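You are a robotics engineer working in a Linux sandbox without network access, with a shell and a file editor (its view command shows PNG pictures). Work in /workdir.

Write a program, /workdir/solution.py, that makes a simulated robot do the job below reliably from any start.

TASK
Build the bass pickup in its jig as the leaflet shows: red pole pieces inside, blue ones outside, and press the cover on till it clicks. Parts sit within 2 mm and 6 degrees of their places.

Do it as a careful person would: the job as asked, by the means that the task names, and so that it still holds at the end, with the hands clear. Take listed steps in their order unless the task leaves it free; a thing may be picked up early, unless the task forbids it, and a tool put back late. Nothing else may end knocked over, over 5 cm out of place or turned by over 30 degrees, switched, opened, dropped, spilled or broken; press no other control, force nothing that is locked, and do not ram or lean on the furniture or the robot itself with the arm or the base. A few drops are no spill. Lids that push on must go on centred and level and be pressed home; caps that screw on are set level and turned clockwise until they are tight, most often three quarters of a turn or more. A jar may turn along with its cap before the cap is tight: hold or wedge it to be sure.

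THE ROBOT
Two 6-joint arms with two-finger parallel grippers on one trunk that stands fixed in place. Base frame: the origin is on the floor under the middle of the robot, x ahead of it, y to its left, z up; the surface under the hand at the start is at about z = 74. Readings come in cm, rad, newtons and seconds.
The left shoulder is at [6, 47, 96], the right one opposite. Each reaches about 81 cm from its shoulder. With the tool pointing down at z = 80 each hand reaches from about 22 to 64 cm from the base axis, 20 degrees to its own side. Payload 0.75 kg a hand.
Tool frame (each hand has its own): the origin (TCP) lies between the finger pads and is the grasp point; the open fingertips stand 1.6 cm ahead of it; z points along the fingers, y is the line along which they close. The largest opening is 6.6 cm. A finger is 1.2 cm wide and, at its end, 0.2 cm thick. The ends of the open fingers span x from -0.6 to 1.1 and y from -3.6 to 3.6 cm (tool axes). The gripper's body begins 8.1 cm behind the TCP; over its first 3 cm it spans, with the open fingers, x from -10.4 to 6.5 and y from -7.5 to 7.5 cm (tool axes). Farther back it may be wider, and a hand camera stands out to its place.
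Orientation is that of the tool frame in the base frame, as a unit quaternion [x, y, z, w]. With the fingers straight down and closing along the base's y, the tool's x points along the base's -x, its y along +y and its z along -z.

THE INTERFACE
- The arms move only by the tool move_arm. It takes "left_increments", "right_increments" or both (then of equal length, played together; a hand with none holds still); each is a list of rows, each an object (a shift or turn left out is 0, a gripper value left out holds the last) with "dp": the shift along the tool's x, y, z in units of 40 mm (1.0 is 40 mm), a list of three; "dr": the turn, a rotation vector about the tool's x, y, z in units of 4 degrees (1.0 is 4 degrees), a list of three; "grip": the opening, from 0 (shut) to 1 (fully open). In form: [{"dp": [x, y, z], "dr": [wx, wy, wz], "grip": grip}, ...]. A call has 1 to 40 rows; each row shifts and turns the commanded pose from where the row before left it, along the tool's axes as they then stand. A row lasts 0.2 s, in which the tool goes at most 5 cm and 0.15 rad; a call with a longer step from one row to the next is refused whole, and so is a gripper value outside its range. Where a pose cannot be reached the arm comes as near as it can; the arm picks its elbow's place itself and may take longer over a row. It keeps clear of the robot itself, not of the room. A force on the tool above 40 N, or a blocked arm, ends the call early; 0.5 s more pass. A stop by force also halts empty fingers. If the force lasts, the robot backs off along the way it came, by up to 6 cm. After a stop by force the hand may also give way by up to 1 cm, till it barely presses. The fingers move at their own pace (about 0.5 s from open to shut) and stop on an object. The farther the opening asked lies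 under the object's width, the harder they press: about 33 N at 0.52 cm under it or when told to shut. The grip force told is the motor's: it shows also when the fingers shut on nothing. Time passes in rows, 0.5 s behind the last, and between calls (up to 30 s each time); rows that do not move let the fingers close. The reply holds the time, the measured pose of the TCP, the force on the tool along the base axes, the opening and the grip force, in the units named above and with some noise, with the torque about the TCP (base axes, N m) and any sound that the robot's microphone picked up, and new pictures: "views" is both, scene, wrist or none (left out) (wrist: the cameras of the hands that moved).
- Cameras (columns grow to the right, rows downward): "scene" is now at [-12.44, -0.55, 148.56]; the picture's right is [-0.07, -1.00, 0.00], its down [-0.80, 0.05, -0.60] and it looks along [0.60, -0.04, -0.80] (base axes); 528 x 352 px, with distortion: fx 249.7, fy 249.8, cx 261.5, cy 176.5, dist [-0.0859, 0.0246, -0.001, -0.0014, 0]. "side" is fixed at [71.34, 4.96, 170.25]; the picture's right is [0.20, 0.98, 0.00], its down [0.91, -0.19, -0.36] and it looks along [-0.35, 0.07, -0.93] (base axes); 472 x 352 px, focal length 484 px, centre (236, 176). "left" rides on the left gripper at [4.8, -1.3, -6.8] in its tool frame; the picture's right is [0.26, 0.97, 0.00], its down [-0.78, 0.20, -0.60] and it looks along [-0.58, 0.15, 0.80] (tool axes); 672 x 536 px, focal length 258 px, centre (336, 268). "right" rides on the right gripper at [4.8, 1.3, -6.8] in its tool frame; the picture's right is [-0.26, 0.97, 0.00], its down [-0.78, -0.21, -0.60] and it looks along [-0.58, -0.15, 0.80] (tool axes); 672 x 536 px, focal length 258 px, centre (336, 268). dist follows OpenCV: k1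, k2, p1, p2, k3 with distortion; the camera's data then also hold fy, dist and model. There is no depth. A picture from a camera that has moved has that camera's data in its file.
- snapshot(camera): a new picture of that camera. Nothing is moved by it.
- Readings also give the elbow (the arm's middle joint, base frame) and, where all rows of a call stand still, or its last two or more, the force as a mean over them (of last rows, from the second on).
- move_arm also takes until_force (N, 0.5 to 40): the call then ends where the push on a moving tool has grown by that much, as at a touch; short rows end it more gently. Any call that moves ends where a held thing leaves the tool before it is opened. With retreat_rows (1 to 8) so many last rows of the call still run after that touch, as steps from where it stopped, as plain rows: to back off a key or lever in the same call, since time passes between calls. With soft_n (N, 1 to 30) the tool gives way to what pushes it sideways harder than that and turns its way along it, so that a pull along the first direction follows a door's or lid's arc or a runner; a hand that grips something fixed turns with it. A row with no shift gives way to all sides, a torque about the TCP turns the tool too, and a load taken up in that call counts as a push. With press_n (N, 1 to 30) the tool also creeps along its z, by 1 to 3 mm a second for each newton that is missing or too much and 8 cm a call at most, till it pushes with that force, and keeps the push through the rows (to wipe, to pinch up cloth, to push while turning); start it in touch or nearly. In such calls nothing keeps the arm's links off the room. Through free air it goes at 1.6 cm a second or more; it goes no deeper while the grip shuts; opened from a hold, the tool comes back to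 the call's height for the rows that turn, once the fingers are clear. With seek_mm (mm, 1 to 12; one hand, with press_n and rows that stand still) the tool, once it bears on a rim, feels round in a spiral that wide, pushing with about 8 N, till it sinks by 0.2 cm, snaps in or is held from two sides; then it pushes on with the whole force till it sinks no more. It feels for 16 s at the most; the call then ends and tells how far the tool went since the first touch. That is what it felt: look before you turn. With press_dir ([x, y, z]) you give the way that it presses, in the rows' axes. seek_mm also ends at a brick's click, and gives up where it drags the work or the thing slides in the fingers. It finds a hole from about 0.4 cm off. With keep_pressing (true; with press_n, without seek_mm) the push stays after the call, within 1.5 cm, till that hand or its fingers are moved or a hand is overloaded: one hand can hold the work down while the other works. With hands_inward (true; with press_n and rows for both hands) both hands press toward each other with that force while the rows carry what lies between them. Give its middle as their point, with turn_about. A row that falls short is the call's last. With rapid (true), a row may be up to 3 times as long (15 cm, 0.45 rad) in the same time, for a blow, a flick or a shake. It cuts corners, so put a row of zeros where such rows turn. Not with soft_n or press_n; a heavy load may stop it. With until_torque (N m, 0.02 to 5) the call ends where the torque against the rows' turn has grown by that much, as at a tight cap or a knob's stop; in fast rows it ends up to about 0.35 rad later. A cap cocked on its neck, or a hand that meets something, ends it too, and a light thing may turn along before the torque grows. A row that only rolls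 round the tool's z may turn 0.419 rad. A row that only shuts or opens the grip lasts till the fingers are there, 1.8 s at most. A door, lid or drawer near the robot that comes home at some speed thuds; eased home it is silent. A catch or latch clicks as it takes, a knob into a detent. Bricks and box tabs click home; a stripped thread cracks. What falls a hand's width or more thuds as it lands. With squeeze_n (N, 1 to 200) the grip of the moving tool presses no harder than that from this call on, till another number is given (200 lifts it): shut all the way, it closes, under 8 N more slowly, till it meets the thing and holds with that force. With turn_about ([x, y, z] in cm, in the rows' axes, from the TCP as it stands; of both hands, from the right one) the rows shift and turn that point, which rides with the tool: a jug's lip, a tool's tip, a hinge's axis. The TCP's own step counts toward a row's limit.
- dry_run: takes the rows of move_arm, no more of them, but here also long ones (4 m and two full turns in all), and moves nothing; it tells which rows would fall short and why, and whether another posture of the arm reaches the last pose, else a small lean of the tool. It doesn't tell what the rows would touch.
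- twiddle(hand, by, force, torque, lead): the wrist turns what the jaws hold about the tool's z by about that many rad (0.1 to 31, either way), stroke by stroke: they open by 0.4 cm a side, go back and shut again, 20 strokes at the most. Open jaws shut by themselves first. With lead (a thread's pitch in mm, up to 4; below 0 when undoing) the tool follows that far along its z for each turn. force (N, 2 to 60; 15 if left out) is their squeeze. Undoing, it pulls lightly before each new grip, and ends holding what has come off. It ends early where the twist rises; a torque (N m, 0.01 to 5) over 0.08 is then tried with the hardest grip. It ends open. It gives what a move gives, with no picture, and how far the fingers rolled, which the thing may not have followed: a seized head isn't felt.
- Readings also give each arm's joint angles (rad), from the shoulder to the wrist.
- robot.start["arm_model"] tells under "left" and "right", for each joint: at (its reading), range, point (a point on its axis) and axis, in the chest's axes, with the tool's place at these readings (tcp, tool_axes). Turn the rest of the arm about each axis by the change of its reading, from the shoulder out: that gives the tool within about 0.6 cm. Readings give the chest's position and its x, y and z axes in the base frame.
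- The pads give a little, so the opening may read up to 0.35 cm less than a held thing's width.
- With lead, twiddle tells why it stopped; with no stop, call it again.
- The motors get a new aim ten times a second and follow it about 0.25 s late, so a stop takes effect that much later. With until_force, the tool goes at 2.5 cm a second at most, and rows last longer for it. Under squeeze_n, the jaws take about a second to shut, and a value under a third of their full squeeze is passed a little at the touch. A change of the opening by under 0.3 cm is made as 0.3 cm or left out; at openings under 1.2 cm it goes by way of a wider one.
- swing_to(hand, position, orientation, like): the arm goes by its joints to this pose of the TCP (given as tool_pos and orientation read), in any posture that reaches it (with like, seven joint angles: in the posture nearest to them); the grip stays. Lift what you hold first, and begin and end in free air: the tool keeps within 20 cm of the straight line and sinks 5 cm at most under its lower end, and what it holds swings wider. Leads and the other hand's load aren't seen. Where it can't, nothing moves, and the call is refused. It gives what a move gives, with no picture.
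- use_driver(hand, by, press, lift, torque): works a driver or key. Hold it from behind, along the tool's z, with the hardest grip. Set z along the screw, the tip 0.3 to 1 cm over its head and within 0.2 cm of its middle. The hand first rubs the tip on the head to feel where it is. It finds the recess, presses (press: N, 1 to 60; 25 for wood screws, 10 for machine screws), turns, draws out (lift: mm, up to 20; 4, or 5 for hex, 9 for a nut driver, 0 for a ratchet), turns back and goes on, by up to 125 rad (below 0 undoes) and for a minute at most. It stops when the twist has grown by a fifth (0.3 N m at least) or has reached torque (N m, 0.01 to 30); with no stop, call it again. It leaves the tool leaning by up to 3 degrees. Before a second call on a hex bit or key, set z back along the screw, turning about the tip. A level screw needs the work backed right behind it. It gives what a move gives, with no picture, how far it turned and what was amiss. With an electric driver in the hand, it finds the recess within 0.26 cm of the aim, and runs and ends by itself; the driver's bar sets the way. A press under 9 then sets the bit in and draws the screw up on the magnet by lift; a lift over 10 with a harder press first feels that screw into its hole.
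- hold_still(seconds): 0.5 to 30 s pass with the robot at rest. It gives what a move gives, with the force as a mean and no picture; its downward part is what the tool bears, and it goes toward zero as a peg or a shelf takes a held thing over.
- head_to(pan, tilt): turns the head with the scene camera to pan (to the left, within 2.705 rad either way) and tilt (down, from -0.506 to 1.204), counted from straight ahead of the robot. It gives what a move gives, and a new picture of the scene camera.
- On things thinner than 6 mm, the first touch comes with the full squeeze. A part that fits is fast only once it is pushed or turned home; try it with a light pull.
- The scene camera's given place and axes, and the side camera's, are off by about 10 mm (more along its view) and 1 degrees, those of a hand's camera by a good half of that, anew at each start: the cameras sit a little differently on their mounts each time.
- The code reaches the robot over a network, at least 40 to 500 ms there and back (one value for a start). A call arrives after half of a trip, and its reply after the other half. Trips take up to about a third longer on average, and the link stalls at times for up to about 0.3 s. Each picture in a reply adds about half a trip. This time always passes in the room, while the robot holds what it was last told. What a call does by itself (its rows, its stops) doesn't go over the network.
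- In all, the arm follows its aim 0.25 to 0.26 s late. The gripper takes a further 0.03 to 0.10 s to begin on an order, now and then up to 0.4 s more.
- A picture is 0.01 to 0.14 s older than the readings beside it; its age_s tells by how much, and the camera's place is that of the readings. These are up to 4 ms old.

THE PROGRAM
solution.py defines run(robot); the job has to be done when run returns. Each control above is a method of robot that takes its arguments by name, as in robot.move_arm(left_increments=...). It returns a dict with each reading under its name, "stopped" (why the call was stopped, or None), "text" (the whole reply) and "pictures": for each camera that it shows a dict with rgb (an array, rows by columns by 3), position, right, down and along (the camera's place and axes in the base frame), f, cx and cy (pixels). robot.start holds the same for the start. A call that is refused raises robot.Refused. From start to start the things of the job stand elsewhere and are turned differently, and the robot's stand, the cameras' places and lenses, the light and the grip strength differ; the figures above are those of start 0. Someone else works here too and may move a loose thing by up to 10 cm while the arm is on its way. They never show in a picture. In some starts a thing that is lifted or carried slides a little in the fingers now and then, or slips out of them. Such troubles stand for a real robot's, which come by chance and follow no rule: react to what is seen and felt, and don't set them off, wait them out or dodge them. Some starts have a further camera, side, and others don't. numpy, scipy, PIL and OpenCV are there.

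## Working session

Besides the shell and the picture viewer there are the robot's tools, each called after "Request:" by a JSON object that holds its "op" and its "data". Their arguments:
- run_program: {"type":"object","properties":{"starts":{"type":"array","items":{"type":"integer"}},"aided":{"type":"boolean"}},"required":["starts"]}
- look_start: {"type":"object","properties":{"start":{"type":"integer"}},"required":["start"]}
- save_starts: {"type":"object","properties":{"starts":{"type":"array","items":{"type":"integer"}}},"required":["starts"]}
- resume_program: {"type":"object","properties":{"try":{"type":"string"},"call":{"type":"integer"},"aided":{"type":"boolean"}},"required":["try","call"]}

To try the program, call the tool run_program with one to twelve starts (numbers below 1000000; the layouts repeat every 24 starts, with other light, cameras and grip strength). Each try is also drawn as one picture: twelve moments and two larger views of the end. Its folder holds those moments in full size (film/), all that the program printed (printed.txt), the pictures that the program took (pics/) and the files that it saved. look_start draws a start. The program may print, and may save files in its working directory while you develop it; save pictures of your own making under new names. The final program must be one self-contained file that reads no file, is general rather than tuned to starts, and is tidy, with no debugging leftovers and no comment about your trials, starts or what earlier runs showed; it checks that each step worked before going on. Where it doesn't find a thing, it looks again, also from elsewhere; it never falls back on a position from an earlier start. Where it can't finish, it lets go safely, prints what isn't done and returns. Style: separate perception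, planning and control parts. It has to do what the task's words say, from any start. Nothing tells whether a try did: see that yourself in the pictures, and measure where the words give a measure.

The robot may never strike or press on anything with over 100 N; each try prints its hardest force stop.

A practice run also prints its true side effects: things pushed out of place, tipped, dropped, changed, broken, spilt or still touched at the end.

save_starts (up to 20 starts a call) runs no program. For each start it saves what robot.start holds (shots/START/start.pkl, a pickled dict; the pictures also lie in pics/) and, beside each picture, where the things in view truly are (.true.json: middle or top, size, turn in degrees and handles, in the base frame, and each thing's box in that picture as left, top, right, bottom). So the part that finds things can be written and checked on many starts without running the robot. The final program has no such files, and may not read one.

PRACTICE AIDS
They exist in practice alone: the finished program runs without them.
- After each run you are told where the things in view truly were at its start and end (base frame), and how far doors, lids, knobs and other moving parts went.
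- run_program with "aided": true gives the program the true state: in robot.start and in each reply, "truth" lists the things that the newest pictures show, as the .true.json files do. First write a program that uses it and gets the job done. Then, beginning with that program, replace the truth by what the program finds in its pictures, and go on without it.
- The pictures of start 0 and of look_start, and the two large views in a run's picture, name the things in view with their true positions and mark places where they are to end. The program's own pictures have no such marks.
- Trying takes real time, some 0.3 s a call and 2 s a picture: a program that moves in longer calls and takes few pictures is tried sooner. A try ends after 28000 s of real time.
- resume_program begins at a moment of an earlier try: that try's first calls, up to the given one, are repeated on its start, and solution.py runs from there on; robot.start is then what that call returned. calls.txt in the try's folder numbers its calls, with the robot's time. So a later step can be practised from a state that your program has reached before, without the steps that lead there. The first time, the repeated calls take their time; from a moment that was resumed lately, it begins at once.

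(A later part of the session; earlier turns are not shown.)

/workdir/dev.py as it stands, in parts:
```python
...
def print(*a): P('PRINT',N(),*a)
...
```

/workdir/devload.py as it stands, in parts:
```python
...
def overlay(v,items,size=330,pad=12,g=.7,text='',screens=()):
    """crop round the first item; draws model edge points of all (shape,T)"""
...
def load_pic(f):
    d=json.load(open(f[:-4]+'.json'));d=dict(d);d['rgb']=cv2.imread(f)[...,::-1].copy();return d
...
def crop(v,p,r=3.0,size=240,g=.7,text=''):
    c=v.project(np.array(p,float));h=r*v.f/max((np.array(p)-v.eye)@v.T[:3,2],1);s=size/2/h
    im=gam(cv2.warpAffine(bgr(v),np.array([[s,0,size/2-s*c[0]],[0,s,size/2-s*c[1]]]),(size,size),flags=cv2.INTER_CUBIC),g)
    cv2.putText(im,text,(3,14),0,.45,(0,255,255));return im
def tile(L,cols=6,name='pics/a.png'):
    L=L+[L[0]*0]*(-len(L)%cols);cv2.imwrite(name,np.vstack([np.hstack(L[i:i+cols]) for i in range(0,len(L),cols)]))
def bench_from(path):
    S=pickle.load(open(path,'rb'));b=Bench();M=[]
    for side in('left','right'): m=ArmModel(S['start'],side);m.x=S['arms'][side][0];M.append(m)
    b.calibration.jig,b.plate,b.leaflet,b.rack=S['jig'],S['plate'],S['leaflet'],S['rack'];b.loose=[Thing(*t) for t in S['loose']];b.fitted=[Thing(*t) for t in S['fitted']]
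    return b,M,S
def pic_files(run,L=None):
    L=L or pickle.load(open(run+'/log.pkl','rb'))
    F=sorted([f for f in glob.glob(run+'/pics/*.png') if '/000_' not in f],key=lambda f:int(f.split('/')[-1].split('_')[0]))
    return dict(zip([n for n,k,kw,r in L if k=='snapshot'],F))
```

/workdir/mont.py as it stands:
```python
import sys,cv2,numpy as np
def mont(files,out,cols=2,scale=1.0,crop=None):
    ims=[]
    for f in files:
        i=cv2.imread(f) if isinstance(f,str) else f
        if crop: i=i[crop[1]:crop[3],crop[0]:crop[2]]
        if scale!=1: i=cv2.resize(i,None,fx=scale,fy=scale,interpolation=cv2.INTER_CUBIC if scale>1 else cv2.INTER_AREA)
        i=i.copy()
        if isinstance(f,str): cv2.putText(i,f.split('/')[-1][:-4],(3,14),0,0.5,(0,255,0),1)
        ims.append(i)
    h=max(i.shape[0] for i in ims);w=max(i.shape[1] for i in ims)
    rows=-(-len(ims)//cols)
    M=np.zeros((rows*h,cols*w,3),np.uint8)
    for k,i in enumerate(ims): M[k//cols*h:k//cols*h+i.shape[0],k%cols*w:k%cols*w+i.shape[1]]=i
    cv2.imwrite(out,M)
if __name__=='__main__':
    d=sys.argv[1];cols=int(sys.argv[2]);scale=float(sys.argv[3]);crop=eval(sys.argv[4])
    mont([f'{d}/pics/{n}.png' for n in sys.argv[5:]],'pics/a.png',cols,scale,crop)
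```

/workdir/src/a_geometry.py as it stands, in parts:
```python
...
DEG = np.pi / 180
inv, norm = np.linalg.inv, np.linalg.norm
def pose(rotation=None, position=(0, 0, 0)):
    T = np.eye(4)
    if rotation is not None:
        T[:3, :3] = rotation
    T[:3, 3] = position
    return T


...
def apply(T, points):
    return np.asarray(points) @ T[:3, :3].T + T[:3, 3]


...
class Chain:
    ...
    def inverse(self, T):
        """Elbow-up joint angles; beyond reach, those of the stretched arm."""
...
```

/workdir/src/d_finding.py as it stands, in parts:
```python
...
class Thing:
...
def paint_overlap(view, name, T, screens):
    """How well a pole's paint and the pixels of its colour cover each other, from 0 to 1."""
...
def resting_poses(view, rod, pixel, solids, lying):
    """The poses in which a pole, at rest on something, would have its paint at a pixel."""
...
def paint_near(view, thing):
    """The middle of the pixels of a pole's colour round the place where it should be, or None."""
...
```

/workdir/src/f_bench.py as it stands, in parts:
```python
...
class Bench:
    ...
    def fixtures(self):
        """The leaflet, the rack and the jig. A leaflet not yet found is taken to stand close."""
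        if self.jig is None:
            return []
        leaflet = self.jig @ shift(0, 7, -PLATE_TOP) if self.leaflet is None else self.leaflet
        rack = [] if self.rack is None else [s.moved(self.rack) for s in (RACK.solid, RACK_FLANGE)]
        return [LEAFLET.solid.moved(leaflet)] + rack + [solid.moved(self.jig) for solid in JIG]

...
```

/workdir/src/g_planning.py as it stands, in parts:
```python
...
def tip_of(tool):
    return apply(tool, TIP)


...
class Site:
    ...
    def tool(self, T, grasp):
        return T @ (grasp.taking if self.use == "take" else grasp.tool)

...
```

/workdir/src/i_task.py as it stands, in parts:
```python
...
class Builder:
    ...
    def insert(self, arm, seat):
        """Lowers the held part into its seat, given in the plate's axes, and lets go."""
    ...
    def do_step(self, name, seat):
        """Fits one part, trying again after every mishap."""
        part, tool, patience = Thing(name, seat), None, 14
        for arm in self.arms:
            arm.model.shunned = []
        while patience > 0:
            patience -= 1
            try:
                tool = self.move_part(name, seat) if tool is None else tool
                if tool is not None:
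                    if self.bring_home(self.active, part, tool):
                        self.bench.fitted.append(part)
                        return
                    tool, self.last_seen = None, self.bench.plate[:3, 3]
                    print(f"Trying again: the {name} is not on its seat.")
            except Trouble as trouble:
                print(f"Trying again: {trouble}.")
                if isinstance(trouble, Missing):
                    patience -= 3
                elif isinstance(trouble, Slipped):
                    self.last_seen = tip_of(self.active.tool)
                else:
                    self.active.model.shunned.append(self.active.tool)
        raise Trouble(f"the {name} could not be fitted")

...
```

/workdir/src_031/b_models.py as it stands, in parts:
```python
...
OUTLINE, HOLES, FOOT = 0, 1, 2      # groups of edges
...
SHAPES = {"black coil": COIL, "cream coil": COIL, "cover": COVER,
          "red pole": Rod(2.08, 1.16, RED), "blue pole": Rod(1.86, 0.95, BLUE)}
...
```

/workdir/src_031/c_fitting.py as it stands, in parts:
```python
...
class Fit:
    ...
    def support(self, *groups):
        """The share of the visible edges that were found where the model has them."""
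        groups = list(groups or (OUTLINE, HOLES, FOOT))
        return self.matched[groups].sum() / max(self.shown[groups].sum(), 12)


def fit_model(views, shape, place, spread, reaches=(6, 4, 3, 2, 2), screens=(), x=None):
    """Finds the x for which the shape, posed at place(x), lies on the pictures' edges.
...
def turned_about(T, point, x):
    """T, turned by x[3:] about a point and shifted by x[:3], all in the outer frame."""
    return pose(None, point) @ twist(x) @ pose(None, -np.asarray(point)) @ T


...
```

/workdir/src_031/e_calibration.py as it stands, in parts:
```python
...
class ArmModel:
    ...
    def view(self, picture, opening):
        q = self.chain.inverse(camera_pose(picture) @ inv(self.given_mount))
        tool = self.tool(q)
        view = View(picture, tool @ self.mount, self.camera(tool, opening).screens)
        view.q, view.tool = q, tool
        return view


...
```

Request:
{"op": "run_program", "data": {"starts": [120,121,122,123,124,125,126,127,128,129], "aided": true}}

```text
start 120: the program ran to its end; ended at 810 s after 437 calls; force stops 0; side effects: pk pole3 is still touched; picture: runs/032_start120/film.png
truly, at the start (base frame, cm): cream coil middle [40.3, -12.1, 74.6], turned 0.0 degrees; black coil middle [44.7, -20.4, 74.6], turned -53.0 degrees; tall red pole piece middle [41.1, 5.2, 75.0], turned 100.0 degrees; tall red pole piece middle [38.1, 12.2, 75.0], turned -32.0 degrees; tall red pole piece middle [47.2, -1.2, 75.0], turned 26.0 degrees; tall red pole piece middle [41.4, -0.5, 75.0], turned -176.0 degrees; short blue pole piece middle [44.1, 4.0, 74.9], turned 104.0 degrees; short blue pole piece middle [49.9, 45.8, 74.9], turned -130.0 degrees; short blue pole piece middle [59.4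, 14.1, 74.9], turned -76.0 degrees; short blue pole piece middle [41.1, 17.0, 74.9], turned 55.0 degrees; pickup cover middle [54.5, -17.5, 74.9], turned -110.0 degrees; pickup baseplate middle [52.0, 10.0, 76.0], turned -90.0 degrees; pickup leaflet middle [72.6, 16.3, 87.3], turned -91.0 degrees; red scrap tray middle [46.0, -51.8, 75.4], turned -90.0 degrees
truly, at the end (base frame, cm): cream coil middle [50.8, 10.0, 76.3], turned 90.0 degrees; black coil middle [53.0, 10.0, 76.3], turned -90.0 degrees; tall red pole piece middle [38.6, -0.4, 81.0], turned 180.0 degrees; short blue pole piece middle [44.1, 4.0, 74.9], turned 104.0 degrees; short blue pole piece middle [49.9, 45.8, 74.9], turned -130.0 degrees; pickup cover middle [54.5, -17.5, 74.9], turned -110.0 degrees; pickup baseplate middle [51.9, 10.0, 76.0], turned -90.0 degrees; red scrap tray middle [46.0, -51.8, 75.4], turned -90.0 degrees; thumb nut middle [45.7, -67.2, 88.2], turned -90.0 degrees; pickup leaflet middle [72.6, 16.3, 87.3], turned -91.0 degrees; silver-topped valve middle [45.7, -72.6, 81.1], turned -90.0 degrees; valve cage middle [45.7, -75.0, 82.6], turned -90.0 degrees; silver-topped valve middle [45.7, -77.4, 81.1], turned -90.0 degrees; amplifier chassis middle [47.9, -75.0, 81.3], turned -90.0 degrees; thumb nut middle [45.7, -82.8, 88.2], turned -90.0 degrees

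start 121: the program ran to its end; ended at 1200 s after 830 calls; force stops 0; side effects: none; picture: runs/032_start121/film.png
truly, at the start (base frame, cm): cream coil middle [57.0, -5.4, 74.6], turned -166.0 degrees; black coil middle [42.7, 5.3, 74.6], turned -32.0 degrees; tall red pole piece middle [46.0, 26.8, 75.0], turned 119.0 degrees; tall red pole piece middle [62.4, 14.9, 75.0], turned 92.0 degrees; tall red pole piece middle [42.4, 15.2, 75.0], turned 145.0 degrees; short blue pole piece middle [29.3, 10.3, 74.9], turned -142.0 degrees; short blue pole piece middle [42.6, 42.7, 74.9], turned -43.0 degrees; short blue pole piece middle [36.0, 16.2, 74.9], turned -151.0 degrees; short blue pole piece middle [59.6, 27.6, 74.9], turned -18.0 degrees; pickup cover middle [52.4, -18.7, 74.9], turned -110.0 degrees; pickup baseplate middle [52.0, 10.0, 76.0], turned -90.0 degrees
truly, at the end (base frame, cm): cream coil middle [50.9, 10.0, 76.3], turned 89.0 degrees; black coil middle [53.1, 10.0, 76.3], turned 89.0 degrees; tall red pole piece middle [53.1, 9.0, 76.7], turned 30.0 degrees; tall red pole piece middle [50.9, 11.0, 76.7], turned 86.0 degrees; tall red pole piece middle [50.8, 9.0, 76.7], turned 78.0 degrees; tall red pole piece middle [53.1, 10.9, 76.7], turned -110.0 degrees; short blue pole piece middle [50.8, 7.2, 76.6], turned -37.0 degrees; short blue pole piece middle [50.9, 12.9, 76.6], turned 3.0 degrees; short blue pole piece middle [53.2, 12.8, 76.6], turned -59.0 degrees; short blue pole piece middle [53.0, 7.1, 76.6], turned 11.0 degrees; pickup cover middle [52.0, 10.0, 76.6], turned -91.0 degrees; red scrap tray middle [46.0, -51.8, 75.4], turned -90.0 degrees; thumb nut middle [45.7, -67.2, 88.2], turned -90.0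 degrees; silver-topped valve middle [45.7, -72.6, 81.1], turned -90.0 degrees; valve cage middle [45.7, -75.0, 82.6], turned -90.0 degrees; silver-topped valve middle [45.7, -77.4, 81.1], turned -90.0 degrees

start 122: the program ran to its end; ended at 810 s after 296 calls; force stops 0; side effects: none; picture: runs/032_start122/film.png
truly, at the start (base frame, cm): cream coil middle [49.9, -14.4, 74.6], turned -158.0 degrees; black coil middle [59.8, -1.1, 74.6], turned -161.0 degrees; tall red pole piece middle [41.7, 19.2, 75.0], turned -132.0 degrees; tall red pole piece middle [39.4, -4.6, 75.0], turned -121.0 degrees; short blue pole piece middle [56.1, 25.5, 74.9], turned -94.0 degrees; short blue pole piece middle [63.4, 6.5, 74.9], turned 73.0 degrees; short blue pole piece middle [33.3, 27.9, 74.9], turned -39.0 degrees; short blue pole piece middle [65.5, 15.1, 74.9], turned 94.0 degrees; pickup cover middle [55.4, -30.7, 74.9], turned 24.0 degrees; pickup baseplate middle [52.0, 10.0, 76.0], turned -90.0 degrees
truly, at the end (base frame, cm): cream coil middle [49.0, -4.7, 75.1], turned 25.0 degrees; black coil middle [53.1, 9.9, 76.3], turned 90.0 degrees; tall red pole piece middle [48.0, 38.9, 75.0], turned -142.0 degrees; tall red pole piece middle [41.7, 19.2, 75.0], turned -132.0 degrees; tall red pole piece middle [39.4, -4.6, 75.0], turned -121.0 degrees; short blue pole piece middle [63.4, 6.5, 74.9], turned 73.0 degrees; short blue pole piece middle [33.3, 27.9, 74.9], turned -39.0 degrees; short blue pole piece middle [65.5, 15.1, 74.9], turned 94.0 degrees; pickup cover middle [55.4, -30.7, 74.9], turned 24.0 degrees; red scrap tray middle [46.0, -51.8, 75.4], turned -90.0 degrees; thumb nut middle [45.7, -67.2, 88.2], turned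 -90.0 degrees; silver-topped valve middle [45.7, -72.6, 81.1], turned -90.0 degrees; valve cage middle [45.7, -75.0, 82.6], turned -90.0 degrees; silver-topped valve middle [45.7, -77.4, 81.1], turned -90.0 degrees; amplifier chassis middle [47.9, -75.0, 81.3], turned -90.0 degrees

start 123: the program ran to its end; ended at 1275 s after 874 calls; force stops 0; side effects: none; picture: runs/032_start123/film.png
truly, at the start (base frame, cm): cream coil middle [44.7, -16.5, 74.6], turned -69.0 degrees; black coil middle [61.7, -23.7, 74.6], turned 93.0 degrees; tall red pole piece middle [36.4, 21.7, 75.0], turned -14.0 degrees; tall red pole piece middle [44.3, 5.3, 75.0], turned -106.0 degrees; tall red pole piece middle [37.0, -7.7, 75.0], turned 54.0 degrees; short blue pole piece middle [44.1, 21.8, 74.9], turned 113.0 degrees; short blue pole piece middle [42.9, 17.9, 74.9], turned 32.0 degrees; short blue pole piece middle [60.0, 16.0, 74.9], turned -95.0 degrees; short blue pole piece middle [49.2, 29.8, 74.9], turned -15.0 degrees; pickup cover middle [40.0, -31.0, 74.9], turned -114.0 degrees; pickup baseplate middle [52.0, 0.0, 76.0], turned -90.0 degrees
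truly, at the end (base frame, cm): cream coil middle [50.9, 0.0, 76.3], turned 90.0 degrees; black coil middle [53.1, 0.0, 76.3], turned 90.0 degrees; short blue pole piece middle [50.8, -2.9, 76.6], turned -40.0 degrees; pickup cover middle [52.0, 0.0, 76.6], turned 90.0 degrees; red scrap tray middle [46.0, -61.8, 75.4], turned -90.0 degrees; thumb nut middle [45.7, -77.2, 88.2], turned -90.0 degrees

start 124: the program ran to its end; ended at 1765 s after 891 calls; force stops 0; side effects: none; picture: runs/032_start124/film.png
truly, at the start (base frame, cm): cream coil middle [38.1, 12.5, 74.6], turned 164.0 degrees; black coil middle [53.2, -22.4, 74.6], turned 12.0 degrees; tall red pole piece middle [46.6, 17.4, 75.0], turned -20.0 degrees; tall red pole piece middle [49.1, -8.3, 75.0], turned 124.0 degrees; tall red pole piece middle [66.5, 21.9, 75.0], turned -141.0 degrees; tall red pole piece middle [53.4, 13.2, 75.0], turned 16.0 degrees; short blue pole piece middle [54.0, 30.2, 75.7], turned -73.0 degrees; short blue pole piece middle [50.7, 33.3, 74.9], turned 173.0 degrees; short blue pole piece middle [59.9, 29.9, 74.9], turned 15.0 degrees; short blue pole piece middle [36.8, 26.4, 74.9], turned 51.0 degrees; pickup cover middle [42.3, -15.8, 74.9], turned -82.0 degrees; pickup baseplate middle [52.0, 5.0, 76.0], turned -90.0 degrees; pickup leaflet middle [70.9, -3.3, 87.3], turned -93.0 degrees
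truly, at the end (base frame, cm): cream coil middle [50.9, 5.0, 76.3], turned -91.0 degrees; black coil middle [53.1, 5.0, 76.3], turned 90.0 degrees; tall red pole piece middle [53.1, 6.0, 76.7], turned -51.0 degrees; tall red pole piece middle [50.9, 6.0, 76.7], turned 146.0 degrees; tall red pole piece middle [53.1, 4.1, 76.7], turned 128.0 degrees; tall red pole piece middle [50.8, 4.1, 76.7], turned 32.0 degrees; short blue pole piece middle [53.1, 7.9, 76.6], turned 14.0 degrees; short blue pole piece middle [53.0, 2.1, 76.6], turned -21.0 degrees; short blue pole piece middle [50.9, 7.9, 76.6], turned 122.0 degrees; short blue pole piece middle [50.8, 2.2, 76.6], turned 146.0 degrees; pickup cover middle [52.0, 5.0, 76.6], turned -91.0 degrees; red scrap tray middle [46.0, -56.8, 75.4], turned -90.0 degrees; thumb nut middle [45.7, -72.2, 88.2], turned -90.0 degrees; silver-topped valve middle [45.7, -77.6, 81.1], turned -90.0 degrees; valve cage middle [45.7, -80.0, 82.6], turned -90.0 degrees

start 125: the program ran to its end; ended at 1454 s after 755 calls; force stops 1, the hardest at 40 N; side effects: none; picture: runs/032_start125/film.png
truly, at the start (base frame, cm): cream coil middle [44.6, -11.2, 74.6], turned -164.0 degrees; black coil middle [34.0, -24.6, 74.6], turned 143.0 degrees; tall red pole piece middle [38.4, 27.6, 75.0], turned 74.0 degrees; tall red pole piece middle [66.6, 23.7, 75.0], turned 6.0 degrees; tall red pole piece middle [60.0, 3.9, 75.0], turned -164.0 degrees; tall red pole piece middle [48.8, 29.9, 75.0], turned -87.0 degrees; short blue pole piece middle [54.4, -14.4, 74.9], turned -97.0 degrees; short blue pole piece middle [58.4, 19.0, 74.9], turned 106.0 degrees; short blue pole piece middle [60.1, 31.1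, 74.9], turned -142.0 degrees; short blue pole piece middle [59.6, -5.7, 74.9], turned -72.0 degrees; pickup cover middle [53.6, -24.2, 74.9], turned 13.0 degrees; pickup baseplate middle [52.0, 0.0, 76.0], turned -90.0 degrees
truly, at the end (base frame, cm): cream coil middle [50.8, -0.1, 76.3], turned -90.0 degrees; black coil middle [53.1, -0.1, 76.3], turned 90.0 degrees; tall red pole piece middle [53.1, 0.9, 76.7], turned -122.0 degrees; tall red pole piece middle [53.1, -1.0, 76.7], turned -24.0 degrees; tall red pole piece middle [50.8, 0.9, 76.7], turned 169.0 degrees; tall red pole piece middle [50.8, -1.0, 76.7], turned -117.0 degrees; short blue pole piece middle [53.1, -2.9, 76.6], turned -54.0 degrees; short blue pole piece middle [50.9, -2.9, 76.6], turned -42.0 degrees; short blue pole piece middle [53.1, 2.8, 76.6], turned -69.0 degrees; short blue pole piece middle [50.9, 2.8, 76.6], turned -42.0 degrees; pickup cover middle [51.9, -0.1, 76.6], turned -90.0 degrees; red scrap tray middle [46.0, -61.8, 75.4], turned -90.0 degrees; thumb nut middle [45.7, -77.2, 88.2], turned -90.0 degrees

start 126: the program ran to its end; ended at 896 s after 594 calls; force stops 0; side effects: none; picture: runs/032_start126/film.png
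truly, at the start (base frame, cm): cream coil middle [44.1, -16.1, 74.6], turned 15.0 degrees; black coil middle [63.1, 27.8, 74.6], turned -53.0 degrees; tall red pole piece middle [49.6, 39.0, 75.0], turned -89.0 degrees; tall red pole piece middle [49.5, 35.2, 75.8], turned -57.0 degrees; tall red pole piece middle [52.0, -1.5, 75.0], turned -41.0 degrees; tall red pole piece middle [53.5, 46.1, 75.0], turned -91.0 degrees; short blue pole piece middle [43.1, 16.5, 74.9], turned 129.0 degrees; short blue pole piece middle [34.7, 14.9, 74.9], turned 156.0 degrees; short blue pole piece middle [61.5, 11.4, 74.9], turned -134.0 degrees; short blue pole piece middle [40.6, -1.9, 74.9], turned -111.0 degrees; pickup cover middle [41.3, 5.3, 74.9], turned 152.0 degrees; pickup baseplate middle [52.0, 10.0, 76.0], turned -90.0 degrees
truly, at the end (base frame, cm): cream coil middle [50.8, 10.0, 76.3], turned 91.0 degrees; black coil middle [53.1, 10.1, 76.3], turned -90.0 degrees; tall red pole piece middle [53.1, 9.1, 76.7], turned -13.0 degrees; tall red pole piece middle [53.1, 11.0, 76.7], turned 63.0 degrees; tall red pole piece middle [50.8, 11.0, 76.7], turned -116.0 degrees; tall red pole piece middle [50.8, 9.1, 76.7], turned 143.0 degrees; short blue pole piece middle [22.6, 10.5, 74.5], turned 9.0 degrees; short blue pole piece middle [53.1, 7.2, 76.6], turned -102.0 degrees; short blue pole piece middle [50.8, 12.9, 76.6], turned -119.0 degrees; short blue pole piece middle [53.1, 12.9, 76.6], turned -21.0 degrees; pickup cover middle [41.3, 5.3, 74.9], turned 152.0 degrees; red scrap tray middle [46.0, -51.8, 75.4], turned -90.0 degrees; thumb nut middle [45.7, -67.2, 88.2], turned -90.0 degrees; silver-topped valve middle [45.7, -72.6, 81.1], turned -90.0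 degrees; valve cage middle [45.7, -75.0, 82.6], turned -90.0 degrees; silver-topped valve middle [45.7, -77.4, 81.1], turned -90.0 degrees

start 127: the program ran to its end; ended at 1084 s after 697 calls; force stops 0; side effects: none; picture: runs/032_start127/film.png
truly, at the start (base frame, cm): cream coil middle [61.5, 12.7, 74.6], turned -117.0 degrees; black coil middle [41.8, 12.1, 74.6], turned 48.0 degrees; tall red pole piece middle [40.5, 33.5, 75.0], turned -20.0 degrees; tall red pole piece middle [59.8, 3.2, 75.0], turned -77.0 degrees; tall red pole piece middle [35.5, 3.0, 75.0], turned 87.0 degrees; tall red pole piece middle [48.2, -1.2, 75.0], turned 112.0 degrees; short blue pole piece middle [42.8, 2.4, 74.9], turned -48.0 degrees; short blue pole piece middle [43.4, 21.1, 74.9], turned 51.0 degrees; short blue pole piece middle [52.9, -0.3, 74.9], turned 37.0 degrees; short blue pole piece middle [42.3, 26.4, 74.9], turned -128.0 degrees; pickup cover middle [42.3, -18.9, 74.9], turned -169.0 degrees; pickup baseplate middle [52.0, 10.0, 76.0], turned -90.0 degrees
truly, at the end (base frame, cm): cream coil middle [50.9, 10.0, 76.3], turned -89.0 degrees; black coil middle [53.1, 10.0, 76.3], turned 90.0 degrees; tall red pole piece middle [53.1, 9.0, 76.7], turned 71.0 degrees; tall red pole piece middle [50.9, 9.0, 76.7], turned -127.0 degrees; tall red pole piece middle [53.1, 10.9, 76.7], turned -102.0 degrees; tall red pole piece middle [50.9, 10.9, 76.7], turned 83.0 degrees; short blue pole piece middle [53.1, 7.1, 76.6], turned -1.0 degrees; short blue pole piece middle [53.1, 12.8, 76.6], turned 145.0 degrees; short blue pole piece middle [50.9, 7.1, 76.6], turned 25.0 degrees; short blue pole piece middle [50.9, 12.8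, 76.6], turned -108.0 degrees; pickup cover middle [52.0, 10.0, 76.6], turned 91.0 degrees; red scrap tray middle [46.0, -51.8, 75.4], turned -90.0 degrees; thumb nut middle [45.7, -67.2, 88.2], turned -90.0 degrees; silver-topped valve middle [45.7, -72.6, 81.1], turned -90.0 degrees; valve cage middle [45.7, -75.0, 82.6], turned -90.0 degrees; silver-topped valve middle [45.7, -77.4, 81.1], turned -90.0 degrees

start 128: the program ran to its end; ended at 1274 s after 794 calls; force stops 0; side effects: none; picture: runs/032_start128/film.png
truly, at the start (base frame, cm): cream coil middle [52.6, -21.5, 74.6], turned 12.0 degrees; black coil middle [46.7, -28.4, 74.6], turned 21.0 degrees; tall red pole piece middle [42.3, 33.2, 75.0], turned 113.0 degrees; tall red pole piece middle [59.2, 14.8, 75.0], turned -158.0 degrees; tall red pole piece middle [60.2, 6.4, 75.0], turned 13.0 degrees; tall red pole piece middle [58.5, 19.4, 75.0], turned -80.0 degrees; short blue pole piece middle [34.6, 15.9, 74.9], turned 154.0 degrees; short blue pole piece middle [44.5, 30.0, 74.9], turned 68.0 degrees; short blue pole piece middle [61.2, 10.4, 74.9], turned 102.0 degrees; short blue pole piece middle [43.0, 17.1, 74.9], turned 34.0 degrees; pickup cover middle [39.4, 5.7, 74.9], turned 132.0 degrees; pickup baseplate middle [52.0, 5.0, 76.0], turned -90.0 degrees
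truly, at the end (base frame, cm): cream coil middle [50.9, 4.9, 76.3], turned 91.0 degrees; black coil middle [53.2, 4.9, 76.3], turned 90.0 degrees; tall red pole piece middle [50.9, 5.9, 76.7], turned -144.0 degrees; tall red pole piece middle [53.2, 5.9, 76.7], turned -113.0 degrees; tall red pole piece middle [50.9, 4.0, 76.7], turned 59.0 degrees; tall red pole piece middle [53.2, 4.0, 76.7], turned -78.0 degrees; short blue pole piece middle [50.9, 7.8, 76.6], turned -31.0 degrees; short blue pole piece middle [53.1, 7.8, 76.6], turned -108.0 degrees; short blue pole piece middle [51.0, 2.0, 76.6], turned -42.0 degrees; short blue pole piece middle [53.2, 2.1, 76.6], turned -166.0 degrees; pickup cover middle [52.0, 4.9, 76.6], turned 91.0 degrees; red scrap tray middle [46.0, -56.8, 75.4], turned -90.0 degrees; thumb nut middle [45.7, -72.2, 88.2], turned -90.0 degrees; silver-topped valve middle [45.7, -77.6, 81.1], turned -90.0 degrees; valve cage middle [45.7, -80.0, 82.6], turned -90.0 degrees

start 129: the program ran to its end; ended at 1260 s after 766 calls; force stops 2, the hardest at 43 N; side effects: none; picture: runs/032_start129/film.png
truly, at the start (base frame, cm): cream coil middle [36.7, -3.1, 74.6], turned 7.0 degrees; black coil middle [54.2, -23.4, 74.6], turned -162.0 degrees; tall red pole piece middle [39.2, 23.7, 75.0], turned 175.0 degrees; tall red pole piece middle [64.3, 15.9, 75.0], turned -134.0 degrees; tall red pole piece middle [43.7, 28.7, 75.0], turned 176.0 degrees; tall red pole piece middle [46.2, 20.1, 75.0], turned 119.0 degrees; short blue pole piece middle [43.5, -6.2, 74.9], turned 75.0 degrees; short blue pole piece middle [46.0, -15.6, 74.9], turned 64.0 degrees; short blue pole piece middle [44.6, 7.8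, 74.9], turned -61.0 degrees; short blue pole piece middle [70.3, 17.6, 74.9], turned 75.0 degrees; pickup cover middle [53.2, -36.5, 74.9], turned 72.0 degrees; pickup baseplate middle [52.0, 0.0, 76.0], turned -90.0 degrees
truly, at the end (base frame, cm): cream coil middle [50.9, 0.0, 76.3], turned 89.0 degrees; black coil middle [53.1, 0.0, 76.3], turned 89.0 degrees; tall red pole piece middle [53.1, 0.9, 76.7], turned -80.0 degrees; tall red pole piece middle [53.1, -1.0, 76.7], turned -168.0 degrees; tall red pole piece middle [50.8, -1.0, 76.7], turned 21.0 degrees; tall red pole piece middle [50.8, 0.9, 76.7], turned 45.0 degrees; short blue pole piece middle [53.0, -2.9, 76.6], turned 121.0 degrees; short blue pole piece middle [50.9, 2.8, 76.6], turned -147.0 degrees; short blue pole piece middle [53.1, 2.8, 76.6], turned 61.0 degrees; short blue pole piece middle [48.3, 8.2, 74.5], turned 73.0 degrees; pickup cover middle [53.2, -36.5, 74.9], turned 72.0 degrees; red scrap tray middle [46.0, -61.8, 75.4], turned -90.0 degrees; thumb nut middle [45.7, -77.2, 88.2], turned -90.0 degrees
```

```bash
cd /workdir; for k in 120 122 126 129; do echo "== $k"; grep -E "PRINT|MOCK|STOP|END|search|PLAN" runs/032_start$k/dev.txt | sed -e 's/Trying again: //' -e 's/leaflet .*//' -e 's/span.*(/(/' | awk '/search/{n=split($0,a," ");print a[1],a[2],a[4],a[5],a[7],a[8],"...",a[n];next}{print}' | cut -c1-130 | tail -$([ $k = 120 ] && echo 42 || echo 22); done
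```

```text
== 120
PLAN 59 black coil [ 44.67 -20.04] [32.00 -3.00] R  lean -6 off 0.0 cost 0.0 (0.6s)
PLAN 89 black coil [32.12 -2.73] seat L  lean -12 off 0.0 cost 0.2 (0.0s)
PLAN 139 cream coil [ 40.25 -11.84] [32.00 -3.00] R  lean -6 off 0.0 cost 0.0 (1.4s)
MOCK dropping 158 cream coil [34.24 -5.13 81.15]
PRINT 159 the cream coil slipped out of the fingers.
search 1 159 161 [] redp(47.6,-0.8) ... crec(35.8,-6.6)
PLAN 161 cream coil [35.84 -6.63] [32.00 -3.00] R  lean -6 off 0.0 cost 0.0 (1.3s)
PLAN 191 cream coil [32.07 -2.91] seat L  lean -6 off 0.0 cost 3.0 (0.5s)
PLAN 228 red pole [41.15  5.56] seat L  lean -9 off 0.0 cost 0.1 (0.1s)
PLAN 266 red pole [41.59 -0.25] seat L  lean -15 off 0.0 cost 0.3 (0.2s)
MOCK dropping 280 red pole [47.79  4.24 81.00]
PRINT 281 the red pole slipped out of the fingers.
search 1 281 287 [] redp(47.6,-0.9) ... redp(41.7,-0.2,L)
PLAN 287 red pole [38.18 12.46] seat L  lean -15 off 0.0 cost 0.3 (0.2s)
PLAN 321 red pole [47.55 -0.87] seat L  lean -18 off 0.0 cost 0.5 (0.1s)
PLAN 359 red pole [41.67 -0.22] [37.48 -0.90] L  lean -75 off -0.2 cost 7.2 (2.2s)
PRINT 361 the red pole needs another grasp.
PLAN 361 red pole [40.14  1.30] seat L  lean -6 off 0.0 cost 0.1 (0.1s)
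PRINT 363 the red pole needs another grasp.
PLAN 363 red pole [41.82 -0.16] [39.04 -0.00] L  lean -90 off -0.3 cost 8.5 (2.1s)
PRINT 365 the red pole needs another grasp.
PLAN 365 red pole [39.33 -0.15] [38.00 -1.04] R  lean -75 off -0.2 cost 7.9 (3.2s)
PRINT 368 the red pole needs another grasp.
PLAN 368 red pole [41.61 -0.17] [38.00 -1.04] R  lean -90 off -0.3 cost 8.8 (2.1s)
PRINT 371 the red pole needs another grasp.
PLAN 371 red pole [41.77  2.09] [38.00  0.00] R  lean -42 off 0.1 cost 8.3 (0.1s)
PRINT 373 the red pole needs another grasp.
PLAN 373 red pole [41.56 -0.18] [38.00 -1.04] R  lean -60 off -0.0 cost 8.5 (2.6s)
PLAN none red pole blup(44.2,4.4) covo(54.5,-17.2) blup(59.6,14.6) blup(41.1,17.5) blup(49.7,46.3) redp(38.0,-0.9,L)
PRINT 403 no red pole is in reach.
search 1 403 409 [] blup(44.2,4.3) ... redp(38.3,2.2,L)
PLAN 409 red pole [38.26  2.24] [38.00  0.00] R  lean -48 off 0.1 cost 6.1 (0.2s)
PRINT 411 the red pole is not where it was.
search 1 411 413 [] blup(44.2,4.3) ... redp(38.2,-0.9,L)
PLAN 413 red pole [38.17 -0.89] [38.00  0.00] L  lean -48 off 0.1 cost 6.0 (0.2s)
PRINT 429 no free way for the left hand.
PRINT 431 no free way for the left hand.
PRINT 431 Stopped: the red pole could not be fitted. Not fitted: red pole, blue pole, blue pole, blue pole, blue pole, cover.
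PRINT 433 While withdrawing: no free way for the left hand.
PRINT 435 While withdrawing: no free way for the left hand.
PRINT 437 While withdrawing: no free way for the left hand.
END 437 18:23:22 cpu 45 mem 269
== 122
PLAN 175 cream coil [ 51.07 -12.85] [38.00  6.00] R  lean -24 off 0.0 cost 0.7 (1.5s)
MOCK dropping 194 cream coil [45.83 -2.31 83.89]
PRINT 195 the cream coil slipped out of the fingers.
search 1 195 197 [] redp(42.2,20.2) ... crec(51.6,-2.5)
PLAN none cream coil redp(42.2,20.2) redp(40.4,-3.4) blup(56.1,27.0) blup(64.1,8.2) covo(56.8,-29.0) blup(33.5,28.7) redp(47.7,40.
PRINT 197 no cream coil is in reach.
search 1 197 217 [] redp(41.9,20.3) ... crec(49.9,-2.6)
PLAN 217 cream coil [49.86 -2.57] [36.00  6.00] R  lean 12 off 0.0 cost 1.7 (1.3s)
PRINT 220 the cream coil is not where it was.
search 1 220 230 [] redp(41.9,20.3) ... crec(51.7,-2.0)
PLAN none cream coil redp(41.9,20.3) redp(40.1,-3.3) blup(55.9,27.0) blup(64.1,8.3) covo(56.8,-29.0) blup(33.4,28.5) redp(47.7,40.
PRINT 230 no cream coil is in reach.
search 1 230 252 [] redp(41.9,20.3) ... crec(49.2,-2.2)
PLAN 252 cream coil [49.23 -2.23] [38.00  6.00] R  lean 9 off -2.0 cost 8.3 (4.7s)
PRINT 255 the cream coil is not where it was.
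search 1 255 292 [] redp(42.1,20.4) ... crec(49.5,-3.9)
PLAN 292 cream coil [49.52 -3.87] [36.00  6.00] R  lean -21 off 2.0 cost 6.8 (3.4s)
PRINT 295 the cream coil needs another grasp.
PLAN none cream coil redp(42.1,20.4) redp(40.2,-3.4) blup(56.3,26.9) blup(64.1,8.3) covo(56.8,-29.0) blup(33.4,28.9) redp(47.8,40.
PRINT 295 no cream coil is in reach.
PRINT 295 Stopped: the cream coil could not be fitted. Not fitted: cream coil, red pole, red pole, red pole, red pole, blue pole, 
END 296 18:23:10 cpu 130 mem 267
== 126
PLAN 380 red pole [60.35 20.12] [34.00  0.00] L  lean -48 off 0.1 cost 6.0 (0.2s)
PLAN 415 red pole [34.11 -0.06] seat L  lean -9 off 0.0 cost 0.1 (0.1s)
PLAN 454 blue pole [43.72 16.12] seat L  lean -12 off 0.0 cost 2.7 (1.8s)
MOCK dropping 469 blue pole [47.93 14.70 82.29]
PRINT 470 the blue pole slipped out of the fingers.
search 1 470 472 [] blup(62.2,11.0) ... blup(23.0,11.4,L)
PLAN 472 blue pole [40.95 -2.03] seat L  lean -12 off 0.0 cost 2.7 (1.5s)
PLAN 506 blue pole [35.26 14.78] seat L  lean -18 off 0.0 cost 3.0 (1.0s)
PLAN 541 blue pole [62.17 10.96] seat L  lean -30 off 0.0 cost 3.7 (1.0s)
PLAN none blue pole covo(41.7,5.2) blup(23.0,11.4,L)
PRINT 582 no blue pole is in reach.
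search 1 582 589 [] covo(41.7,5.2) ... blup(23.1,11.4,L)
PLAN none blue pole covo(41.7,5.2) blup(23.1,11.4,L)
PRINT 589 no blue pole is in reach.
search 1 589 591 [] covo(41.8,5.2) ... blup(23.0,11.4,L)
PLAN none blue pole covo(41.8,5.2) blup(23.0,11.4,L)
PRINT 591 no blue pole is in reach.
search 1 591 593 [] covo(41.8,5.2) ... blup(23.1,11.4,L)
PLAN none blue pole covo(41.8,5.2) blup(23.1,11.4,L)
PRINT 593 no blue pole is in reach.
PRINT 593 Stopped: the blue pole could not be fitted. Not fitted: blue pole, cover.
END 594 18:27:10 cpu 40 mem 258
== 129
PRINT 745 the fingers did not close on the blue pole.
  STOP 746 stopped in row 5 (left hand): the force on the tool passed its limit at 42 N (the readings are from after the stop); th
PRINT 746 stopped in row 5 (left hand): the force on the tool passed its limit at 42 N (the readings are from after the stop); the
search 1 746 748 [] covo(53.2,-36.7) ... blup(47.7,6.9,L)
PLAN 748 blue pole [47.70  6.86] [38.00  0.00] L  lean -45 off 0.1 cost 7.4 (1.2s)
PRINT 750 the blue pole needs another grasp.
PLAN 750 blue pole [49.29  7.82] [38.93 -0.00] L  lean 45 off -0.1 cost 12.6 (1.0s)
PRINT 752 the blue pole needs another grasp.
PLAN 752 blue pole [46.56  8.56] [38.00  0.93] L  lean -75 off -0.2 cost 7.4 (1.3s)
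PRINT 754 the blue pole is not where it was.
search 1 754 756 [] covo(53.2,-36.7) ... blup(47.6,6.8,L)
PLAN 756 blue pole [47.57  6.85] [38.00  0.00] L  lean -45 off 0.1 cost 9.7 (1.1s)
PRINT 758 the blue pole needs another grasp.
PLAN 758 blue pole [49.31  7.83] [38.93 -0.00] L  lean 45 off -0.1 cost 14.7 (1.0s)
PRINT 760 the blue pole needs another grasp.
PLAN 760 blue pole [46.58  8.58] [38.00  0.93] L  lean -90 off -0.3 cost 8.3 (1.4s)
PRINT 762 the blue pole is not where it was.
search 1 762 765 [] covo(53.2,-36.7) ... blup(49.4,7.9,L)
PLAN none blue pole covo(53.2,-36.7) blup(49.4,7.9,L)
PRINT 765 no blue pole is in reach.
PRINT 765 Stopped: the blue pole could not be fitted. Not fitted: blue pole, cover.
END 766 18:35:41 cpu 63 mem 255
```

```bash
cd /workdir && for k in 121 123 124 125 127 128; do echo "== $k"; grep -E "PRINT|MOCK|STOP|END" runs/032_start$k/dev.txt | sed -e 's/Trying again: //' -e 's/PRINT //' | grep -v "slipped out" | cut -c1-110 | tr '\n' ';'; echo; done
```

```text
== 121
MOCK dropping 131 cream coil [48.90 -2.43 80.05];MOCK dropping 353 red pole [55.94 11.81 82.83];358 the red pole needs another grasp.;358 no red pole is in reach.;453 no free way for the right hand.;  STOP 514 stopped in row 4 (left hand): the held thing left the tool; the commanded pose is now the measured ;MOCK dropping 655 blue pole [35.42  9.90 81.26];829 The pickup is built and its cover has clicked home.;END 830 18:35:29 cpu 48 mem 269;
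== 123
MOCK dropping 124 cream coil [ 44.91 -13.15  80.15];MOCK dropping 275 red pole [43.49 13.19 80.12];280 the red pole needs another grasp.;MOCK dropping 507 blue pole [51.55 22.96 79.86];701 no free way for the right hand.;MOCK dropping 808 cover [ 41.28 -19.71  79.46];873 The pickup is built and its cover has clicked home.;END 874 18:40:45 cpu 48 mem 266;
== 124
MOCK dropping 86 black coil [42.98 -4.78 82.33];MOCK dropping 222 red pole [53.76 11.07 83.80];306 the fingers did not close on the red pole.;380 the red pole needs another grasp.;382 the red pole needs another grasp.;MOCK dropping 685 blue pole [43.78 20.57 80.59];733 the blue pole needs another grasp.;890 The pickup is built and its cover has clicked home.;END 891 18:47:07 cpu 58 mem 255;
== 125
MOCK dropping 78 black coil [ 38.92 -20.16  80.17];MOCK dropping 221 red pole [52.54 14.80 81.73];MOCK dropping 530 blue pole [50.69  2.30 82.24];533 the blue pole is not on its seat.;MOCK dropping 694 cover [ 51.69 -14.24  82.95];  STOP 732 stopped in row 3 (right hand): the force on the tool passed its limit at 40 N (the readings are fro;732 stopped in row 3 (right hand): the force on the tool passed its limit at 40 N (the readings are from after;754 The pickup is built and its cover has clicked home.;END 755 18:40:30 cpu 45 mem 254;
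== 127
MOCK dropping 106 cream coil [43.44 -4.99 80.69];125 the cream coil sits badly in the fingers.;MOCK dropping 379 red pole [48.04 10.23 82.37];382 the red pole is not on its seat.;MOCK dropping 547 blue pole [50.46 12.55 80.80];550 the blue pole is not on its seat.;MOCK dropping 641 cover [38.05  0.04 79.07];696 The pickup is built and its cover has clicked home.;END 697 18:33:41 cpu 42 mem 267;
== 128
MOCK dropping 153 cream coil [50.06  1.77 81.65];MOCK dropping 421 red pole [50.52  3.60 80.71];424 the red pole is not on its seat.;609 the blue pole is not where it was.;MOCK dropping 628 blue pole [37.79 -0.37 81.30];MOCK dropping 725 cover [42.97  5.07 80.96];793 The pickup is built and its cover has clicked home.;END 794 18:37:35 cpu 51 mem 258;
```

```bash
cd /workdir && cat > an19.py <<'EOF'
from devload import *
out=[]
def states(run): return sorted(int(f.split('_')[-1][:-4]) for f in glob.glob(run+'/state_*.pkl'))
def show(k,calls,p,r=3):
    run='runs/032_start%d'%k;F=pic_files(run);b,M,S=bench_from('%s/state_%d.pkl'%(run,states(run)[0]))
    for n,f in F.items():
        if n in calls:
            m=M[0] if 'left' in f else M[1];v=m.view(load_pic(f),6.6)
            out.append(crop(v,np.array(p),r,200,text='%d %d d%.0f'%(k,n,norm(p-v.eye))))
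show(120,range(360,376),(40.7,-.2,74.5));show(129,range(746,766),(48.3,8.2,74.5));show(122,(197,219,220,254,255,294),(49.5,-4,75),6);show(126,(472,591),(23,11,74.5),10)
tile(out,8)
EOF
python3 an19.py; grep -B8 -A3 "STOP 514" runs/032_start121/dev.txt | cut -c1-200
```

```text
  lower 424 0.05 28 n-0.6,0.8,-1.1
PRINT 453 Trying again: no free way for the right hand.
checkpoint 453 t=758 18:22:58
  held 455 [1.2 -0.5 -0.7|-0.4 -0.4 -0.1]
  held 457 [-0.1 -0.0 -0.1|-0.2 -0.2 -0.1]
  lower 458 -0.10 15 n0.8,-0.1,0.8
PLAN 474 red pole [38.05  0.06] seat L  lean -6 off 0.0 cost 0.3 span 56.1 56.5 (0.1s)
  lower 479 0.05 34 n1.8,0.3,5.2
  STOP 514 stopped in row 4 (left hand): the held thing left the tool; the commanded pose is now the measured one
PRINT 514 Trying again: the red pole slipped out of the fingers.
checkpoint 514 t=827 18:24:24
search 1 calls 514 516 missing [] covo(52.3,-18.3) blup(35.6,16.5) blup(59.1,28.2) blup(28.9,10.6) blup(41.9,43.1) redp(38.1,0.1) leaflet [69.30  5.63] rack [50.40 28.76]
```

View /workdir/pics/a.png

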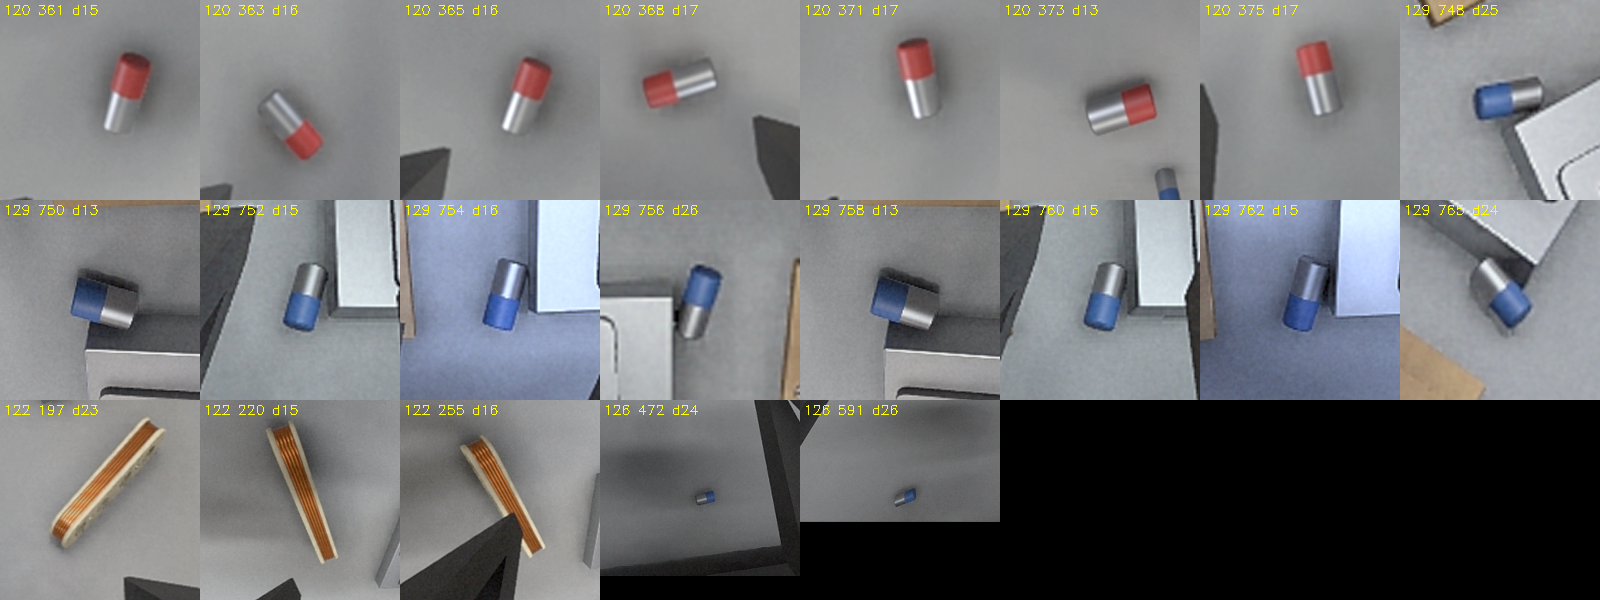

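```bash
cd /workdir && cat > an20.py <<'EOF'
from devload import *
def states(run): return sorted(int(f.split('_')[-1][:-4]) for f in glob.glob(run+'/state_*.pkl'))
out=[]
def show(k,calls,name,p,yaw):
    run='runs/032_start%d'%k;F=pic_files(run);b,M,S=bench_from('%s/state_%d.pkl'%(run,states(run)[0]))
    for n,f in F.items():
        if n in calls:
            m=M[0] if 'left' in f else M[1];v=m.view(load_pic(f),6.6);rod=SHAPES[name];sc=b.fixtures()
            px=paint_near(v,Thing(name,pose(None,np.array(p)-rod.middle)));R=[]
            for ly in (0,1):
              for T in resting_poses(v,rod,px,sc,ly):
                middle=apply(T,rod.middle)
                fit=fit_model([v],rod,lambda x: turned_about(T,middle,np.r_[x[:3],0,0,x[3]]),(.3,.3,.06,.3 if ly else 1e-3),(8,5,3,2,2),sc)
                o=paint_overlap(v,name,fit.T,sc);y=np.arctan2(fit.T[1,2],fit.T[0,2])/DEG
                R.append((.5*fit.support(OUTLINE)+.2*fit.support(FOOT)+.3*o,'%s z%.1f %.2f %.2f(%d) %.2f'%('%.0f'%y if ly else 'S',fit.T[2,3],fit.support(OUTLINE),fit.support(FOOT),fit.shown[FOOT],o),ly and abs((y-yaw+180)%360-180)<15,fit.T))
            R.sort(key=lambda r:-r[0]);t=next((r for r in R if r[2]),R[0])
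            print(k,n,'best %.2f'%R[0][0],R[0][1],'| true %.2f'%t[0],t[1]);out.append(overlay(v,[(rod,t[3]),(rod,R[0][3])],size=200,pad=22,text=str(n)))
show(120,range(360,376),'red pole',(40.1,-.2,74.5),180);show(129,range(746,766),'blue pole',(48.1,8.4,74.5),73)
tile(out,8)
EOF
python3 an20.py; python3 - <<'EOF'
import pickle,sys
sys.path.insert(0,'/workdir')
from devload import *
L=pickle.load(open('/workdir/runs/032_start121/log.pkl','rb'));b,M,S=bench_from('/workdir/runs/032_start121/state_474.pkl');m=M[0]
for n,k,kw,r in L:
    if 478<=n<=513 and n%3==0 and k=='move_arm':
        T=pose(Rotation.from_quat(r['left_orientation']).as_matrix(),r['left_tool_pos']);q=m.chain.inverse(T)
        print(n,tip_of(m.tool(q)),(q*1000).round().astype(int),np.array(r['left_contact_force']),len(kw['left_increments']))
EOF
```

```text
120 361 best 0.72 -49 z74.5 0.85 0.16(37) 0.88 | true 0.49 -177 z74.5 0.43 0.36(35) 0.67
120 363 best 0.76 137 z74.5 0.78 0.66(36) 0.79 | true 0.41 176 z74.5 0.23 0.41(36) 0.73
120 365 best 0.75 38 z74.5 0.96 0.14(37) 0.83 | true 0.47 -175 z74.5 0.37 0.39(36) 0.68
120 368 best 0.83 133 z74.4 0.87 0.67(36) 0.88 | true 0.49 165 z74.5 0.34 0.55(37) 0.72
120 371 best 0.78 -139 z74.5 0.96 0.24(36) 0.85 | true 0.42 -178 z74.4 0.29 0.41(35) 0.64
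120 373 best 0.88 130 z74.5 0.93 0.71(36) 0.93 | true 0.38 177 z74.4 0.22 0.49(36) 0.59
120 375 best 0.89 133 z74.4 0.94 0.77(35) 0.90 | true 0.43 -176 z74.5 0.29 0.36(36) 0.71
129 748 best 0.78 70 z74.5 0.94 0.36(17) 0.79 | true 0.78 70 z74.5 0.94 0.36(17) 0.79
129 750 best 0.81 167 z74.4 0.75 0.91(31) 0.85 | true 0.53 76 z74.5 0.54 0.19(21) 0.72
129 752 best 0.71 -16 z74.5 0.93 0.02(33) 0.81 | true 0.62 75 z74.5 0.68 0.24(21) 0.79
129 754 best 0.53 161 z74.5 0.55 0.82(32) 0.31 | true 0.46 71 z74.5 0.63 0.24(22) 0.32
129 756 best 0.82 72 z74.5 0.97 0.41(19) 0.85 | true 0.82 72 z74.5 0.97 0.41(19) 0.85
129 758 best 0.80 166 z74.4 0.75 0.88(31) 0.83 | true 0.50 78 z74.5 0.49 0.19(19) 0.72
129 760 best 0.72 -18 z74.5 0.91 0.11(32) 0.82 | true 0.60 74 z74.5 0.68 0.17(22) 0.76
129 762 best 0.51 168 z74.4 0.59 0.52(33) 0.37 | true 0.36 64 z74.5 0.45 0.20(23) 0.32
129 765 best 0.74 174 z74.5 0.75 0.62(32) 0.81 | true 0.66 79 z74.5 0.70 0.45(21) 0.72Traceback (most recent call last):
  File "<stdin>", line 4, in <module>
  File "/workdir/devload.py", line 73, in bench_from
    S=pickle.load(open(path,'rb'));b=Bench();M=[]
                  ~~~~^^^^^^^^^^^
FileNotFoundError: [Errno 2] No such file or directory: '/workdir/runs/032_start121/state_474.pkl'
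```

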